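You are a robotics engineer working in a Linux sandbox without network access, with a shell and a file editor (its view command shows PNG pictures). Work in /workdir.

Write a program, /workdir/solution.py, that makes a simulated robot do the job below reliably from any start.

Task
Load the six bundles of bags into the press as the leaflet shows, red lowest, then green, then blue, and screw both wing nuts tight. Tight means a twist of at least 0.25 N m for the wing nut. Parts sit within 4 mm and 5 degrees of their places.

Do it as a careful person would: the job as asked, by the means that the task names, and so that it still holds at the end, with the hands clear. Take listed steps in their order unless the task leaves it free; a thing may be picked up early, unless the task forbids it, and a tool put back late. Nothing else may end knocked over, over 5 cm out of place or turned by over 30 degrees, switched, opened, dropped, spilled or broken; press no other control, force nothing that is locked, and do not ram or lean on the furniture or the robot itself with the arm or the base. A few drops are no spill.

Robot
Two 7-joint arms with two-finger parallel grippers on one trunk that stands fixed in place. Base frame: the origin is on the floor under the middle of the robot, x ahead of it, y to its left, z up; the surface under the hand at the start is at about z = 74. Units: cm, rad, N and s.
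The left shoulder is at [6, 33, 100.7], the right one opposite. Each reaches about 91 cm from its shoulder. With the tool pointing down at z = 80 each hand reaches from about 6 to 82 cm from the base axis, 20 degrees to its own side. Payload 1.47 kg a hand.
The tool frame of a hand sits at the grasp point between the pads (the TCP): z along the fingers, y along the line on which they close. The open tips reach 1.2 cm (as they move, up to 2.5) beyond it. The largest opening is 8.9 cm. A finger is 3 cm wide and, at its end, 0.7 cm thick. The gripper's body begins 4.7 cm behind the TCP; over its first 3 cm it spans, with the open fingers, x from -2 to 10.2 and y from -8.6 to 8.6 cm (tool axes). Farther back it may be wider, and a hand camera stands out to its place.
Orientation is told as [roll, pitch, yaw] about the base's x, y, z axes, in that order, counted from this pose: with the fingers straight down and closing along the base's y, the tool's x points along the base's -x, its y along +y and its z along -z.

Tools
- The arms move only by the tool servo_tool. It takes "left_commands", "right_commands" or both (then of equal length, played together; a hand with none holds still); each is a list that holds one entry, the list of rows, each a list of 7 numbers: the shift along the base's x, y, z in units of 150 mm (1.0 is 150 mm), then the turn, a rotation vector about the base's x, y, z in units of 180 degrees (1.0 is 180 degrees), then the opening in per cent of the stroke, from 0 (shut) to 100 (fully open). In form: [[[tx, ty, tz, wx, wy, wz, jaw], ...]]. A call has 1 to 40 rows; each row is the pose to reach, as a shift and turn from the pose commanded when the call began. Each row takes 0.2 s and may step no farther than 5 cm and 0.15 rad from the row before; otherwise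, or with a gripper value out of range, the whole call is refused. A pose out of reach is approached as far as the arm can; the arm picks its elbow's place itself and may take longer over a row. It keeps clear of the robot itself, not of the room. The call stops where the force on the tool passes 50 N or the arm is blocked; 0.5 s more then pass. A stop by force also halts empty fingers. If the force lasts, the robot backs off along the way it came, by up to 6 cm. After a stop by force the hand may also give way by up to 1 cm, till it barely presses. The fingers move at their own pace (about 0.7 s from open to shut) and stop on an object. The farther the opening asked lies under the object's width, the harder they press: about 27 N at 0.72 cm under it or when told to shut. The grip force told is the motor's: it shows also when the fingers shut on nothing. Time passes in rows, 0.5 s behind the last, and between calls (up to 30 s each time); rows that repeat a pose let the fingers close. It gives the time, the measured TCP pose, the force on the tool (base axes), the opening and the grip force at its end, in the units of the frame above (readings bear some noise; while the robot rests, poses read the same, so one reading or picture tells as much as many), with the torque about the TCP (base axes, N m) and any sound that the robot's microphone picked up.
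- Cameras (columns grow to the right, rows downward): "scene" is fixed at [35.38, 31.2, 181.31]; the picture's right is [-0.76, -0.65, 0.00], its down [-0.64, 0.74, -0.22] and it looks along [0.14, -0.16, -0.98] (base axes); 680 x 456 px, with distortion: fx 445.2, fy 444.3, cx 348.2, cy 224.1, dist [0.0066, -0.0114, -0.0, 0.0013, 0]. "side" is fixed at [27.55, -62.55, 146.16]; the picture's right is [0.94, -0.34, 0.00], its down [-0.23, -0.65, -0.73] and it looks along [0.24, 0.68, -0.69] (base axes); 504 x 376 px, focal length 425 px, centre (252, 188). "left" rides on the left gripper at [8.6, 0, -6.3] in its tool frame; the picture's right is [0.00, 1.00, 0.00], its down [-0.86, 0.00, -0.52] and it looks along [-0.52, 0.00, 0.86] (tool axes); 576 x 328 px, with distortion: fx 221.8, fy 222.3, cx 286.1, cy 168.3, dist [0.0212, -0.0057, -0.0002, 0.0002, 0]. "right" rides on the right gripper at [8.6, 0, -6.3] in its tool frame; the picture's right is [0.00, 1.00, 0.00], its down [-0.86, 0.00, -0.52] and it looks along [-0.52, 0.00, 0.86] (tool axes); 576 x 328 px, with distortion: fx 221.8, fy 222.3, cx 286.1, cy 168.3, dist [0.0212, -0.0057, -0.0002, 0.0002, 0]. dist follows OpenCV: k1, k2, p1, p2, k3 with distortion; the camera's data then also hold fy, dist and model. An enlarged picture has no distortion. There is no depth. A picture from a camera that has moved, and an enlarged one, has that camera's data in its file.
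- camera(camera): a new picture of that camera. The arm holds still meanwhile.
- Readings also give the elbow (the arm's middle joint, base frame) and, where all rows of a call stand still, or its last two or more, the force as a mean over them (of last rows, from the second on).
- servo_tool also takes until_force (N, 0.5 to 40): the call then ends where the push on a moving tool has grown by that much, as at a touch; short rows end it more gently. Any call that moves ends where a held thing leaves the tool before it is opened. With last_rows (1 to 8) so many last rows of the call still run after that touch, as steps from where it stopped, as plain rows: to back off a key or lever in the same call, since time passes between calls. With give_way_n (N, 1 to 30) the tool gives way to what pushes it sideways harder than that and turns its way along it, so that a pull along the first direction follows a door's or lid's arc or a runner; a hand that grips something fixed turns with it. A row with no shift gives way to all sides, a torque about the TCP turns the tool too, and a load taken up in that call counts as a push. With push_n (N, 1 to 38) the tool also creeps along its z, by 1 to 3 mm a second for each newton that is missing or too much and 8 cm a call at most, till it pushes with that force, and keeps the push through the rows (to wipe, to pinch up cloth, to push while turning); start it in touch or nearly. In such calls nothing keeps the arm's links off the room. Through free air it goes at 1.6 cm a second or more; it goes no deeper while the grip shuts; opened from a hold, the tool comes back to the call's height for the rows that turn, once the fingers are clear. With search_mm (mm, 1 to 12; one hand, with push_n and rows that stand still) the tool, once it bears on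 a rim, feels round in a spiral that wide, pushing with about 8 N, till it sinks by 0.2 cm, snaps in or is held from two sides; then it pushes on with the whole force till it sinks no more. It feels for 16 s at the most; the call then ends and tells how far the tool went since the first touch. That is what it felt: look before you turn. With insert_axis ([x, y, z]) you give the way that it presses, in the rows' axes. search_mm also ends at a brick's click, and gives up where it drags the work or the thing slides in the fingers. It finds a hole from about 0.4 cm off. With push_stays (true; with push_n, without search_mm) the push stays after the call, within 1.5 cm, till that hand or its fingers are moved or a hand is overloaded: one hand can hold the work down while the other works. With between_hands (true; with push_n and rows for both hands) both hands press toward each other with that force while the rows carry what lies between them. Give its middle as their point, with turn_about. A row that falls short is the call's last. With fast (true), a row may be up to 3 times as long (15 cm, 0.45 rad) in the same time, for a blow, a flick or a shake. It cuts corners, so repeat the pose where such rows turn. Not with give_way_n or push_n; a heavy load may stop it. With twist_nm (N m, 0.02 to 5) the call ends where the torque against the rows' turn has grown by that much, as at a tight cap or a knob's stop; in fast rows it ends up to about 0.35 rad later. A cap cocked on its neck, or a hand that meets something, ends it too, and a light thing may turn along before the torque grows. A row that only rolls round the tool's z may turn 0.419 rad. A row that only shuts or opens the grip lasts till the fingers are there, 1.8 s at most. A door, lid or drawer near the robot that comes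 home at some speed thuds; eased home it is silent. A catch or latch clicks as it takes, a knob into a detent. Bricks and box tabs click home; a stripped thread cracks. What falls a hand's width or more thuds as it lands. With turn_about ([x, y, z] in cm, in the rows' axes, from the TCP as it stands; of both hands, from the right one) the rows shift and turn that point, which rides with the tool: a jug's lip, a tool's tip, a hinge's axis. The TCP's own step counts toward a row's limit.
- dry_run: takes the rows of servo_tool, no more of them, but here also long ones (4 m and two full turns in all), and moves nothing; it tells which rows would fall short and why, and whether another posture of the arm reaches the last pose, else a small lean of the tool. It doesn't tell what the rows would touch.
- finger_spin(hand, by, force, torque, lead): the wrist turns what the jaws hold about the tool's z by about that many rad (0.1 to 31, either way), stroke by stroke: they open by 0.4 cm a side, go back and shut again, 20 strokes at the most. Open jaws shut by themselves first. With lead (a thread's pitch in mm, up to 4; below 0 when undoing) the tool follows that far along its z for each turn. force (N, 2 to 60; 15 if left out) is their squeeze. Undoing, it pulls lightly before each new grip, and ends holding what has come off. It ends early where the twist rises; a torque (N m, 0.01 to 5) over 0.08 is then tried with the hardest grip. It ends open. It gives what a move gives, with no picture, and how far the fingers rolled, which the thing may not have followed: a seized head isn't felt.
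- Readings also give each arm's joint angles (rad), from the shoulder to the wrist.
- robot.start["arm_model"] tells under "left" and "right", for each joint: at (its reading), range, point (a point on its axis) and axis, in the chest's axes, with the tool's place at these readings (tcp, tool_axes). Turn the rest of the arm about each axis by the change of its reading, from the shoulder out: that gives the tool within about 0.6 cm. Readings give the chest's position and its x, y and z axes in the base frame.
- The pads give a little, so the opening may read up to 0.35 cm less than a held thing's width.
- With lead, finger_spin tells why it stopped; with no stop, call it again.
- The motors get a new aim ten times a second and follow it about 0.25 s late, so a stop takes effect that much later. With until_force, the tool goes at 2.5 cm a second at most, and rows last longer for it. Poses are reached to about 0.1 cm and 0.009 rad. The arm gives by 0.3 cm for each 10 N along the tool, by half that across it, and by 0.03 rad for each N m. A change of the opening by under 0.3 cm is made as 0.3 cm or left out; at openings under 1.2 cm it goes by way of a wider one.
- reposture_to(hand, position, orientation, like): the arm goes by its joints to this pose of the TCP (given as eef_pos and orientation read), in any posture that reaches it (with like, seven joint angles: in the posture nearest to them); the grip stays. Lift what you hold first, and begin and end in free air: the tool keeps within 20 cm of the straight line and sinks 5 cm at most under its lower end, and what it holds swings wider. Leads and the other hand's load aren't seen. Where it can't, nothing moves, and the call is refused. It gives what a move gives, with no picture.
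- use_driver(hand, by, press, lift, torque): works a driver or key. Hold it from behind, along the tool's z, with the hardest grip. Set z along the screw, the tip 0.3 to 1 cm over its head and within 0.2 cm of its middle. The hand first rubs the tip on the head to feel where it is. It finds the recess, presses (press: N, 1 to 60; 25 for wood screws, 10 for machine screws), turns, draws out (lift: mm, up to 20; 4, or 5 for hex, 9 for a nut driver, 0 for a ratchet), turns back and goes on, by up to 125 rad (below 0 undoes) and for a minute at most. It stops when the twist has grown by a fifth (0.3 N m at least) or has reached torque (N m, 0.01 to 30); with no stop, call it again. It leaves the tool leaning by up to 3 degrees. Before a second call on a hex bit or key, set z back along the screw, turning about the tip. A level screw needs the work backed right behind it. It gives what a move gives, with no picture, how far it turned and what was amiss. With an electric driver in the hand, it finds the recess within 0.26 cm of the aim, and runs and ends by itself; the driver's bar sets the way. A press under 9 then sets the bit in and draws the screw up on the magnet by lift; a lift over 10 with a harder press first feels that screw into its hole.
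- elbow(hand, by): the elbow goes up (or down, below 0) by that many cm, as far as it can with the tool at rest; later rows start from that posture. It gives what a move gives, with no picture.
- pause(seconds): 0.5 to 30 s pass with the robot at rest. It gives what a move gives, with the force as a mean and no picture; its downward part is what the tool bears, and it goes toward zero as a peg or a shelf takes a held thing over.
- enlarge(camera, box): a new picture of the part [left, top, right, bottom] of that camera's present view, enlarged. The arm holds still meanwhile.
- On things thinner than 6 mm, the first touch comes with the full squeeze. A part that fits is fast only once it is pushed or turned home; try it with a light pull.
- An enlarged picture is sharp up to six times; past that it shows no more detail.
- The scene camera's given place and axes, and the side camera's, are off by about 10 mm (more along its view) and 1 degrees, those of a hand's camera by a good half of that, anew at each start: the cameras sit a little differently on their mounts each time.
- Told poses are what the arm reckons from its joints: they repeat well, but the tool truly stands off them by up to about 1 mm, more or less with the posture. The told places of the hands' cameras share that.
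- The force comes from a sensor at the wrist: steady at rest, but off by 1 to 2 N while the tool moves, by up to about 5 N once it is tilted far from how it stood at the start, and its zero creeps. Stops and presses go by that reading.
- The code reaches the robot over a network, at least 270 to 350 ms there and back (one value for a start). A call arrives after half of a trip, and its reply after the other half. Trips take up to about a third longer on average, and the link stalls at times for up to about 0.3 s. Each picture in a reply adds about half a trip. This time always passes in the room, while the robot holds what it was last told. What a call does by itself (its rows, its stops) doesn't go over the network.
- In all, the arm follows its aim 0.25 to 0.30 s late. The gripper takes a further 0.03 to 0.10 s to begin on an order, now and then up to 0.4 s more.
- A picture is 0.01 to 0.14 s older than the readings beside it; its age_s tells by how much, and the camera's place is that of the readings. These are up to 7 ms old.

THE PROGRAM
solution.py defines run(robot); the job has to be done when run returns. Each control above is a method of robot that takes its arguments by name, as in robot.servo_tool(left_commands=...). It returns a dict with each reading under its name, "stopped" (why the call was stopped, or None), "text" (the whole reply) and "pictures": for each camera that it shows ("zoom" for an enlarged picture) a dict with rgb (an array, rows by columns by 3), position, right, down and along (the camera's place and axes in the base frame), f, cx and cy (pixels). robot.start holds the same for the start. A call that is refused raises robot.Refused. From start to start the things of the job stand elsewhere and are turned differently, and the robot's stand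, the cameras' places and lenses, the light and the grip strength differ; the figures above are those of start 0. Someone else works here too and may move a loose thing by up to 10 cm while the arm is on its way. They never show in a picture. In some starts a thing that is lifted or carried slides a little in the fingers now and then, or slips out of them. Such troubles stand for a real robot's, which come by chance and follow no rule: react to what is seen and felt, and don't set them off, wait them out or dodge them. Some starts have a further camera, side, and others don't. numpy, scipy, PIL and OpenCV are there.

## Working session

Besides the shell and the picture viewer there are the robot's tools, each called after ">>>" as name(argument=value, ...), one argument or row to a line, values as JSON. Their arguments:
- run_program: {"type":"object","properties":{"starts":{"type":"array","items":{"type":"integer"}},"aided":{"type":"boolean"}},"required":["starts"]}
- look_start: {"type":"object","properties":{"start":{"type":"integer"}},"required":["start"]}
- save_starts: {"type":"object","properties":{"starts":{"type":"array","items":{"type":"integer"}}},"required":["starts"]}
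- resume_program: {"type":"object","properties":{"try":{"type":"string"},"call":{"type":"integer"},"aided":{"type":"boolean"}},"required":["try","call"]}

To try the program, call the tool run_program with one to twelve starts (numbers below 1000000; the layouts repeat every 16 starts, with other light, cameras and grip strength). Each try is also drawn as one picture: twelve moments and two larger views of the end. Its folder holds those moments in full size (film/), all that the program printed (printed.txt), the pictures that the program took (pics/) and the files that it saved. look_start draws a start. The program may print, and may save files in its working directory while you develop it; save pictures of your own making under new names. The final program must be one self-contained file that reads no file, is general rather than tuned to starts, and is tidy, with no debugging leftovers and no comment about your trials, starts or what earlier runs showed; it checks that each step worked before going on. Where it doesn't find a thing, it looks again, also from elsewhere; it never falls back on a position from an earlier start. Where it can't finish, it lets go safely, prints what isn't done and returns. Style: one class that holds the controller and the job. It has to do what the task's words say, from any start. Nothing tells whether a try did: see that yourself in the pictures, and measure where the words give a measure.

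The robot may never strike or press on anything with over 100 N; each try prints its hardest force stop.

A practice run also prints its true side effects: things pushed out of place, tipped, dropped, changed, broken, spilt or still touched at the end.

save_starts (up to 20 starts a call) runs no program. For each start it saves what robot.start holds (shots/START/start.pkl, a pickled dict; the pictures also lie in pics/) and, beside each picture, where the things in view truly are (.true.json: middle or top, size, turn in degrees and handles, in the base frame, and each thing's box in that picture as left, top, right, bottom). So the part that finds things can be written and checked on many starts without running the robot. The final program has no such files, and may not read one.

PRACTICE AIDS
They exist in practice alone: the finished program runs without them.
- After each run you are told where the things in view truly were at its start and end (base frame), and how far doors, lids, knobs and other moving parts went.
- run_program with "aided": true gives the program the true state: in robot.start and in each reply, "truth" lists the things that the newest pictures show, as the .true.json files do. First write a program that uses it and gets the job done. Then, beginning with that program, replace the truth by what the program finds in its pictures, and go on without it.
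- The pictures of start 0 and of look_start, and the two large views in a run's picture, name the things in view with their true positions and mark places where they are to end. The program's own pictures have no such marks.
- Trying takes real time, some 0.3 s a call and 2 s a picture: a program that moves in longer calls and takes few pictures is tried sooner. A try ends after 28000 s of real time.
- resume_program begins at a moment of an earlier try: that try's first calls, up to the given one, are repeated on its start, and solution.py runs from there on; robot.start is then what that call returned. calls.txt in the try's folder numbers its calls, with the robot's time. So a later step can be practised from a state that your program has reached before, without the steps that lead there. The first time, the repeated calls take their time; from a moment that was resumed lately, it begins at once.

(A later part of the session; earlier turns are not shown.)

```bash
cd /workdir; ls; wc -l src/*.py dev/*.py; cat src/a_geom.py src/b_parts.py
```

```text
dev
pics
runs
shots
solution.py
src
start0
   284 src/a_geom.py
   140 src/b_parts.py
    93 src/c_arm.py
   188 src/d_see.py
   434 src/e_base.py
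   193 src/f_plan.py
   174 src/g_carry.py
    15 src/i_job.py
    16 dev/a1.py
    24 dev/a2.py
    15 dev/ba1.py
    40 dev/ba2.py
    35 dev/ba3.py
   177 dev/base.py
    16 dev/c1.py
     8 dev/d2.py
    14 dev/d3.py
    15 dev/dev_common.py
    49 dev/dims.py
    24 dev/e1.py
    30 dev/e2.py
    18 dev/e3.py
     5 dev/e4.py
    26 dev/e5.py
    11 dev/fake.py
    27 dev/g1.py
    15 dev/g2.py
    82 dev/h.py
    26 dev/kin0.py
    69 dev/lib0.py
    15 dev/mont.py
    28 dev/p1.py
    16 dev/p2.py
    10 dev/p3.py
    14 dev/r1.py
    23 dev/s1.py
     8 dev/s10.py
    13 dev/s11.py
     6 dev/s12.py
    18 dev/s2.py
    10 dev/s3.py
    13 dev/s4.py
     9 dev/s5.py
    10 dev/s6.py
     7 dev/s7.py
    11 dev/s8.py
    23 dev/s9.py
    14 dev/t1.py
    15 dev/t2.py
    36 dev/t3.py
    59 dev/util.py
    16 dev/vf.py
    88 dev/vis0.py
    12 dev/w1.py
    17 dev/x1.py
  2754 total
"""Load the bag press as its leaflet shows and screw both wing nuts tight.

Every part has a small solid model. The hand cameras, calibrated on the press bed, find the parts by
colour and measure them by fitting the models' edges, on the table and again in the fingers. Grasps
and arm postures are chosen against a model of the room, and every contact is made under a force limit.
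Units: cm, rad, N, N m. Poses are 4 x 4 matrices in the base frame.
"""
from contextlib import suppress
from functools import lru_cache, partial
from itertools import islice, product

import cv2
import numpy as np
from scipy import ndimage
from scipy.optimize import least_squares
from scipy.spatial.transform import Rotation

UP = np.array([0.0, 0.0, 1.0])
DEG = np.pi / 180


class Record:
    """A few named values."""

    def __init__(self, **values):
        vars(self).update(values)


# ---------------------------------------------------------------- poses

def frame(position=(0, 0, 0), axes=None):
    pose = np.eye(4)
    pose[:3, 3] = position
    if axes is not None:
        pose[:3, :3] = axes
    return pose


def turn(vector):
    return cv2.Rodrigues(np.asarray(vector, float))[0]


def turn_of(axes):
    return Rotation.from_matrix(axes).as_rotvec()


def flat(x, y, z, yaw=0.0):
    return frame((x, y, z), turn(UP * yaw))


def inverse(pose):
    return frame(-pose[:3, :3].T @ pose[:3, 3], pose[:3, :3].T)


def apply(pose, points):
    return np.asarray(points) @ pose[:3, :3].T + pose[:3, 3]


def shifted(pose, shift):
    return frame(pose[:3, 3] + shift, pose[:3, :3])


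def turned(pose, vector, pivot):
    axes = turn(vector)
    return frame(pivot + axes @ (pose[:3, 3] - pivot), axes @ pose[:3, :3])


def between(a, b, share):
    return frame(a[:3, 3] + share * (b[:3, 3] - a[:3, 3]),
                 turn(share * turn_of(b[:3, :3] @ a[:3, :3].T)) @ a[:3, :3])


def apart(a, b, shape):
    """How far the points of a shape move, at the most, between two poses."""
    return np.linalg.norm(apply(a, shape.points) - apply(b, shape.points), axis=1).max()


def bearing(vector):
    return np.arctan2(vector[1], vector[0])


def heading(angle):
    return np.array([np.cos(angle), np.sin(angle), 0.0])


def wrap(angle, period=2 * np.pi):
    return (angle + period / 2) % period - period / 2


def tool_axes(side, lean=0.0):
    """Tool axes with the camera toward the bearing `side` and the fingers leaning that way."""
    z = heading(side) * np.sin(lean) - UP * np.cos(lean)
    x = heading(side) * np.cos(lean) + UP * np.sin(lean)
    return np.c_[x, np.cross(z, x), z]


# ---------------------------------------------------------------- solid models

def prism(outline, low, high, place=None, smooth=False, solid=True):
    """A convex outline (counter-clockwise) drawn out along z; if not solid, just the rims of a hole."""
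    a = np.array(outline, float)
    b, count = np.roll(a, -1, 0), len(a)
    side = np.c_[(b - a)[:, 1], (a - b)[:, 0], np.zeros(count)]
    side /= np.linalg.norm(side, axis=1)[:, None]
    up = np.tile(UP, (count, 1))
    a0, a1, b0, b1 = (np.c_[ring, np.full(count, z)] for ring in (a, b) for z in (low, high))
    piece = Record(start=np.r_[a1, a0, a0], end=np.r_[b1, b0, a1], face1=np.r_[up, -up, side],
                   face2=np.r_[side, side, np.roll(side, 1, 0)] if solid else np.r_[up, -up, side],
                   sharp=np.r_[np.ones(2 * count, bool), np.full(count, not smooth)], solid=solid,
                   normals=np.r_[side, [UP, -UP]], anchors=np.r_[a0, a1[:1], a0[:1]])
    if place is not None:
        for name in ("start", "end", "anchors"):
            setattr(piece, name, apply(place, getattr(piece, name)))
        for name in ("face1", "face2", "normals"):
            setattr(piece, name, getattr(piece, name) @ place[:3, :3].T)
    return piece


def block(x, y, half_x, half_y, low, high, place=None):
    return prism([(x - half_x, y - half_y), (x + half_x, y - half_y), (x + half_x, y + half_y),
                  (x - half_x, y + half_y)], low, high, place)


def cylinder(x, y, radius, low, high, solid=True, sides=32):
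    angles = np.arange(sides) * 2 * np.pi / sides
    return prism(np.c_[x + radius * np.cos(angles), y + radius * np.sin(angles)], low, high, None, True, solid)


def model(pieces, spacing):
    """Points along all edges, and the bounding planes of all solid pieces."""
    def joined(name):
        return np.concatenate([getattr(piece, name) for piece in pieces])

    start, span = joined("start"), joined("end") - joined("start")
    length = np.linalg.norm(span, axis=1)
    counts = np.maximum(1, np.round(length / spacing).astype(int))
    edge = np.repeat(np.arange(len(start)), counts)
    share = np.concatenate([(np.arange(count) + 0.5) / count for count in counts])
    solids = [piece for piece in pieces if piece.solid]
    return Record(points=start[edge] + span[edge] * share[:, None], tangents=(span / length[:, None])[edge],
                  face1=joined("face1")[edge], face2=joined("face2")[edge], sharp=joined("sharp")[edge],
                  hulls=[piece.start for piece in solids], middle=(start.min(0) + start.max(0)) / 2,
                  size=np.ptp(start, axis=0), radius=np.linalg.norm(np.ptp(start, axis=0)) / 2,
                  normals=np.concatenate([piece.normals for piece in solids]),
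                  offsets=np.concatenate([(piece.normals * piece.anchors).sum(1) for piece in solids]),
                  firsts=np.cumsum([0] + [len(piece.normals) for piece in solids[:-1]]))


def distances(shape, points):
    """How far each point is outside the shape, at least; negative inside."""
    return np.maximum.reduceat(points @ shape.normals.T - shape.offsets, shape.firsts, axis=1).min(1)


def near_box(shape, points, margin):
    return (np.abs(points - shape.middle) < shape.size / 2 + margin).all(-1)


def hidden(shape, points, eye):
    """Which of the points the shape hides from the eye."""
    rate = (eye - points) @ shape.normals.T
    rate[np.abs(rate) < 1e-9] = 1e-9
    crossing = (shape.offsets - 0.015 - points @ shape.normals.T) / rate
    enter = np.maximum.reduceat(np.where(rate < 0, crossing, 0), shape.firsts, axis=1)
    leave = np.minimum.reduceat(np.where(rate > 0, crossing, 1), shape.firsts, axis=1)
    return (np.maximum(enter, 0) < np.minimum(leave, 1)).any(1)


# ---------------------------------------------------------------- measuring in pictures

def project(view, points):
    local = apply(inverse(view.pose), points)
    return local[..., :2] / np.maximum(local[..., 2:], 1e-3) * view.focal + view.centre


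def in_sight(view, points, blockers):
    """Which points lie within the picture and behind none of the (shape, pose) blockers."""
    pixels = project(view, points)
    seen = ((pixels > 3) & (pixels < np.array(view.rgb.shape[1::-1]) - 4)).all(1)
    for shape, pose in blockers:
        back = inverse(pose)
        seen[seen] = ~hidden(shape, apply(back, points[seen]), apply(back, view.pose[:3, 3]))
    return seen


def outline_in_view(view, shape, pose, axes, blockers):
    """The visible edge points, and how they move across their edges with the part's pose."""
    sight = apply(inverse(pose), view.pose[:3, 3]) - shape.points
    front1, front2 = (sight * shape.face1).sum(1) > 0, (sight * shape.face2).sum(1) > 0
    chosen = np.flatnonzero(np.where(shape.sharp, front1 | front2, front1 ^ front2))
    chosen = chosen[in_sight(view, apply(pose, shape.points[chosen]), [(shape, pose), *view.blockers, *blockers])]
    world = apply(pose, shape.points[chosen])
    pixels = project(view, world)
    along = project(view, world + 0.02 * shape.tangents[chosen] @ pose[:3, :3].T) - pixels
    along /= np.linalg.norm(along, axis=1)[:, None] + 1e-12
    across = np.c_[-along[:, 1], along[:, 0]]
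    local = apply(inverse(view.pose), world)
    gain = across * view.focal / local[:, 2:]
    gain = np.c_[gain, -(gain * local[:, :2]).sum(1) / local[:, 2]]
    pull = gain @ view.pose[:3, :3].T
    slopes = np.c_[pull @ axes, np.cross(world - apply(pose, shape.middle), pull) @ axes]
    return Record(view=view, pixels=pixels, along=along, across=across, slopes=slopes)


def edge_profiles(outline, stride, reach):
    """Colour contrast across each edge point, at 2 * reach + 1 places that lie `stride` pixels apart."""
    image = cv2.GaussianBlur(outline.view.rgb.astype(np.float32), (0, 0), max(0.8, 0.7 * stride))
    steps = np.arange(-reach - 1, reach + 2)[:, None] * stride
    colours = 0
    for side in (-1.5, 0, 1.5):
        at = (outline.pixels + side * outline.along)[:, None] + outline.across[:, None] * steps
        colours = colours + cv2.remap(image, at.astype(np.float32), None, cv2.INTER_CUBIC,
                                      borderMode=cv2.BORDER_REPLICATE) / 3
    contrast = np.linalg.norm(colours[:, 2:] - colours[:, :-2], axis=2) / min(1.0, stride)
    peaks = contrast == ndimage.maximum_filter1d(contrast, 3, axis=1)
    peaks[:, [0, -1]] = False
    return contrast, np.where(peaks & (contrast > 6), contrast / (contrast + 20), 0)


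def search_edges(outlines, spread):
    """The step, within the spread, that lays most of the model's edges on edges of the pictures."""
    reach, tables, slopes = 40, [], []
    for outline in outlines:
        stride = max(0.7, 2.2 * np.median(np.linalg.norm(outline.slopes * spread, axis=1)) / reach)
        tables.append(edge_profiles(outline, stride, reach)[1])
        slopes.append(outline.slopes * spread / stride)
    random = np.random.default_rng(0)
    some = random.permutation(sum(map(len, tables)))[:700]
    table, slopes = np.concatenate(tables)[some], np.concatenate(slopes)[some].astype(np.float32)
    steps = random.normal(0, 0.8, (3000, len(spread)))
    steps[0] = 0
    scale = np.median(np.linalg.norm(slopes, axis=1)) + 1e-6
    for width in (4, 3, 2, 1.5, 1.2, 1):
        bell = -0.5 * (np.arange(-10, 11) / width) ** 2
        soft = np.exp(ndimage.grey_dilation(np.log(table + 1e-6), structure=bell[None]))
        soft[:, 0] = soft[:, -1] = soft.mean(1)
        places = np.clip(np.rint(steps.astype(np.float32) @ slopes.T).astype(int) + reach, 0, 2 * reach)
        scores = soft[np.arange(len(soft)), places].mean(1) - 0.003 * (steps ** 2).sum(1)
        best = steps[np.argsort(-scores)[:60]]
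        steps = np.r_[best, np.repeat(best, 25, 0) + random.normal(0, 0.7 * width / scale, (1500, len(spread)))]
    return best[0] * spread


def settle_edges(outlines, spread, so_far, width):
    """A robust least-squares step onto the nearest edges, and the share of points that then lie on one."""
    misses, weights, slopes = [], [], []
    for outline in outlines:
        grain = max(1.0, outline.view.focal[0] / 600)
        reach, rows = int(2 * width * grain) + 2, np.arange(len(outline.pixels))
        contrast, peaks = edge_profiles(outline, 0.5, reach)
        liking = peaks * np.exp(-0.5 * (np.arange(-reach, reach + 1) / (0.6 * reach)) ** 2)
        at = np.clip(liking.argmax(1), 1, 2 * reach - 1)
        before, here, after = (contrast[rows, at + k] for k in (-1, 0, 1))
        fraction = np.clip(0.5 * (before - after) / np.minimum(before - 2 * here + after, -1e-6), -0.5, 0.5)
        misses.append(0.5 * (at - reach + fraction) / grain)
        weights.append(peaks[rows, at])
        slopes.append(outline.slopes * spread / grain)
    miss, weight, slope = map(np.concatenate, (misses, weights, slopes))
    step = np.zeros(len(spread))
    for _ in range(6):
        trust = weight / (1 + ((miss - slope @ step) / (0.5 * width)) ** 2) ** 2
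        step = np.linalg.solve(slope.T @ (slope * trust[:, None]) + np.eye(len(spread)),
                               slope.T @ (trust * miss) - so_far / spread)
    return step * spread, np.mean((np.abs(miss - slope @ step) < 1.2) & (weight > 0))


def fit(views, shape, pose, spread, axes=np.eye(3), blockers=(), searches=(1, 0.3)):
    """Fit a part's pose to the edges in the views. Its support is the share of its edges that are found.

    The spread tells how far off the three shifts and three turns, along `axes`, may be.
    """
    spread, so_far, support, points = np.array(spread, float), np.zeros(6), 0.0, 0
    for share, width in [(share, None) for share in searches] + [(None, width) for width in (3, 2, 1.5)]:
        outlines = [outline_in_view(view, shape, pose, axes, blockers) for view in views]
        outlines = [outline for outline in outlines if len(outline.pixels) > 10]
        points = sum(len(outline.pixels) for outline in outlines)
        if not outlines:
            return Record(pose=pose, support=0.0, points=0)
        if share:
            step = search_edges(outlines, spread * share)
        else:
            step, support = settle_edges(outlines, spread, so_far, width)
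        so_far += step
        pose = shifted(turned(pose, axes @ step[3:], apply(pose, shape.middle)), axes @ step[:3])
    return Record(pose=pose, support=support, points=points)


# ---------------------------------------------------------------- the parts and the gripper

ROD = 8.8               # from the middle of the bed to each rod
ROD_TOP = 18.2
NOSE = 0.21             # length of a rod's thin end
POCKET = 3.65           # from the middle of a tray to the middle of each bundle
PEG = 1.8               # how high the pegs on the strip hold the washers
WING = [(0.8, 0.25), (1.58, 0.42), (2.46, 1.42), (2.37, 2.14), (2.14, 2.42), (1.43, 2.33), (0.8, 1.2)]
ALONG_Y = frame(axes=turn([np.pi / 2, 0, 0]))                   # outlines in x and z
ALONG_X = frame(axes=[[0, 0, 1], [1, 0, 0], [0, 1, 0]])         # outlines in y and z
OPEN = 8.88
UPRIGHT = np.eye(4)
ON_ITS_SIDE = {"nut": frame((0, 1.2, 0.95)) @ ALONG_Y, "buffer": frame((0, 0.9, 1.3)) @ ALONG_Y}


def tray(floor):
    """The rib and the fences that hold two bundles."""
    pieces = [block(0, 0, 0.975, 5.18, floor, floor + 0.87)]
    for sign in (-1, 1):
        pieces += [block(sign * 6.43, 0, 0.14, 5.19, floor, floor + 0.35),
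                   block(0, sign * 5.05, 6.29, 0.14, floor, floor + 0.35)]
    return pieces


def plate(half_width, height):
    return [block(0, 0, 10.5, half_width, 0, height)] + [cylinder(x, 0, 0.6, 0, height, False) for x in (-ROD, ROD)]


def ring(radius, bore, height):
    return [cylinder(0, 0, radius, 0, height, sides=48), cylinder(0, 0, bore, 0, height, False)]


def rods():
    return [cylinder(x, 0, radius, low, high, sides=16) for x in (-ROD, ROD)
            for radius, low, high in ((0.5, 2, 13.27), (0.5, 13.27, ROD_TOP - NOSE), (0.405, ROD_TOP - NOSE, ROD_TOP))]


def kind(pieces, spacing, colour, count, level):
    """`level` is the height of the face that bears the next part."""
    return Record(shape=model(pieces, spacing), colour=colour, count=count, level=level)


BUNDLE = [block(0, 0, 2.48, 4.75, 0, 2.2), block(0, 0, 1.25, 4.755, 0, 2.205)]
KINDS = {
    "bed": kind([block(0, 0, 10.68, 5.71, 0.1, 2)] + tray(2) + rods(), 0.3, "slate", 1, 2.0),
    "board": kind(plate(5.3, 0.8) + tray(0.8), 0.3, "wood", 2, 0.8),
    "top board": kind(plate(5.3, 1.4) + [block(0, 0, 1.18, 4.48, 1.4, 2.29)], 0.3, "teal", 1, 2.3),
    "beam": kind(plate(1.5, 1.6), 0.25, "yellow", 1, 1.6),
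    "red bundle": kind(BUNDLE, 0.2, "red", 2, 2.2),
    "green bundle": kind(BUNDLE, 0.2, "green", 2, 2.2),
    "blue bundle": kind(BUNDLE, 0.2, "blue", 2, 2.2),
    "strip": kind([block(0, 0, 12.5, 1.95, 0, 0.4)] + [cylinder(x, 0, 0.4, 0.4, 2.6, sides=6) for x in (-10, -4, 4, 10)],
                  0.3, "wood", 1, 0.4),
    "buffer": kind(ring(1.3, 0.56, 1.8), 0.15, "black", 2, 1.8),
    "washer": kind(ring(1.5, 0.55, 0.3), 0.15, "white", 2, 0.3),
    "nut": kind(ring(0.95, 0.535, 1.2) + [prism(WING, -0.19, 0.19, flat(0, 0, 0, yaw) @ ALONG_Y) for yaw in (0, np.pi)],
                0.12, "brass", 2, 1.2),
}


def layers():
    """The press from the bed up: each layer's kind of part and its seats in the bed's frame."""
    level, found = KINDS["bed"].level, []
    for name, spacing in (("red bundle", POCKET), ("board", 0), ("green bundle", POCKET), ("board", 0), ("blue bundle", POCKET),
                          ("top board", 0), ("beam", 0), ("buffer", ROD), ("washer", ROD), ("nut", ROD)):
        found.append(Record(name=name, seats=[flat(x, 0, level) for x in sorted({-spacing, spacing})]))
        level += KINDS[name].level
    return found


LAYERS = layers()
BEAM_TOP = LAYERS[-3].seats[0][2, 3]


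def hold(height, width, depth, sides, offsets=(0,), leans=(-37, -20, 0, 20, 31, 40, 47, 53), squeeze=1.0):
    """How a part is held: the pads meet its axis at this height, reach `depth` lower and close in by `squeeze`.

    The camera may stand at any of the `sides` (degrees from the part's x), the hold be offset that way.
    """
    return Record(point=UP * height, width=width, depth=depth, sides=np.array(sides) * DEG, offsets=offsets,
                  leans=np.array(leans) * DEG, squeeze=squeeze)


HOLDS = {               # by colour, and by whether the part lies on its side
    **{(colour, False): hold(1.75, 4.96, 0.7, (90, 270), (-3, -1.5, 0, 1.5, 3)) for colour in ("red", "green", "blue")},
    ("wood", False): hold(1.3, 1.95, 0.42, (90, 270), (-1.5, 0, 1.5)),
    ("teal", False): hold(1.9, 2.36, 0.42, (90, 270), (-1.5, 0, 1.5)),
    ("yellow", False): hold(0.95, 3.0, 0.7, (0, 180), (-3, -1.5, 0, 1.5, 3)),
    ("black", False): hold(1.1, 2.6, 0.75, range(0, 360, 20), squeeze=0.2),
    ("black", True): hold(1.0, 2.6, 0.9, (90, 270), (-0.5, 0, 0.5)),
    ("white", False): hold(0.15, 3.0, 0.55, range(0, 360, 20)),
    ("brass", False): hold(0.7, 1.9, 0.45, (0, 180), leans=(0,)),
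    ("brass", True): hold(1.42, 4.92, 0.7, (90, 270), (-0.5, 0, 0.5)),
}


def lies(pose):
    return pose[2, 2] < 0.5


def is_round(name, lying=False):
    return name in ("buffer", "washer") and not lying


def tip(gap):
    """How far the fingertips reach beyond the tool's origin at this opening."""
    return np.sqrt(5.47 ** 2 - ((gap - 1.7) / 2) ** 2) - 2.93


@lru_cache
def gripper(gap):
    """The fingers and the body of a gripper at this opening, in the tool's frame."""
    end, inner = tip(gap), gap / 2
    knuckle = np.interp(gap, (0, 2, 5.5, OPEN), (5.1, 6.05, 7.35, 8.55))
    height = np.interp(gap, (0, 2, 5.5, OPEN), (-3.9, -4.1, -5.15, -6.75))
    links = [(1, -8), (4.5, -9), (knuckle, height - 1.2), (knuckle, height), (inner + 1.4, end - 3.8), (inner, end - 4.2)]
    fingers, linkage = [], []
    for side in (np.eye(4), flat(0, 0, 0, np.pi)):
        fingers += [block(0, inner + 0.35, 1.5, 0.35, end - 4.2, end, side),
                    block(0, inner + 1.05, 0.8, 0.35, end - 4.2, end - 0.8, side)]
        linkage.append(prism(links, -1.4, 1.4, side @ ALONG_X))
    body = [prism([(-3.7, -15), (3.7, -15), (2.2, -4.7), (-2.2, -4.7)], -5, 5, ALONG_Y),
            prism([(3.6, -13.2), (10.9, -8.8), (9.5, -6.4), (7.3, -7.8), (3.6, -11.8)], -1.3, 1.3, ALONG_Y),
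            block(-4.4, 0, 1.2, 1.6, -12.1, -8.1)]
    return Record(fingers=model(fingers, 0.4), body=model(body + linkage, 0.8), in_view=model(fingers + linkage, 5))


def grasps(pose, how, floor):
    """The hand poses that hold a part at this pose, and their costs. A leaning hand holds with the pads' corners."""
    point, hands, costs = apply(pose, how.point), [], []
    depth = min(how.depth, point[2] - floor - 0.06)
    for side, lean, offset in product(how.sides + bearing(pose[:3, 0]), how.leans, how.offsets):
        slope, axes = abs(np.sin(lean)), tool_axes(side, lean)
        from_edge = min(1.5, 0.45 * depth / max(slope, 1e-6))
        contact = (np.sign(lean) * (from_edge - 1.5), 0, tip(how.width) - (depth - from_edge * slope) / np.cos(lean))
        hands.append(frame(point + offset * heading(side) - axes @ contact, axes))
        costs.append(1.5 * lean ** 2 + 0.15 * abs(offset))
    return np.array(hands), np.array(costs)
```

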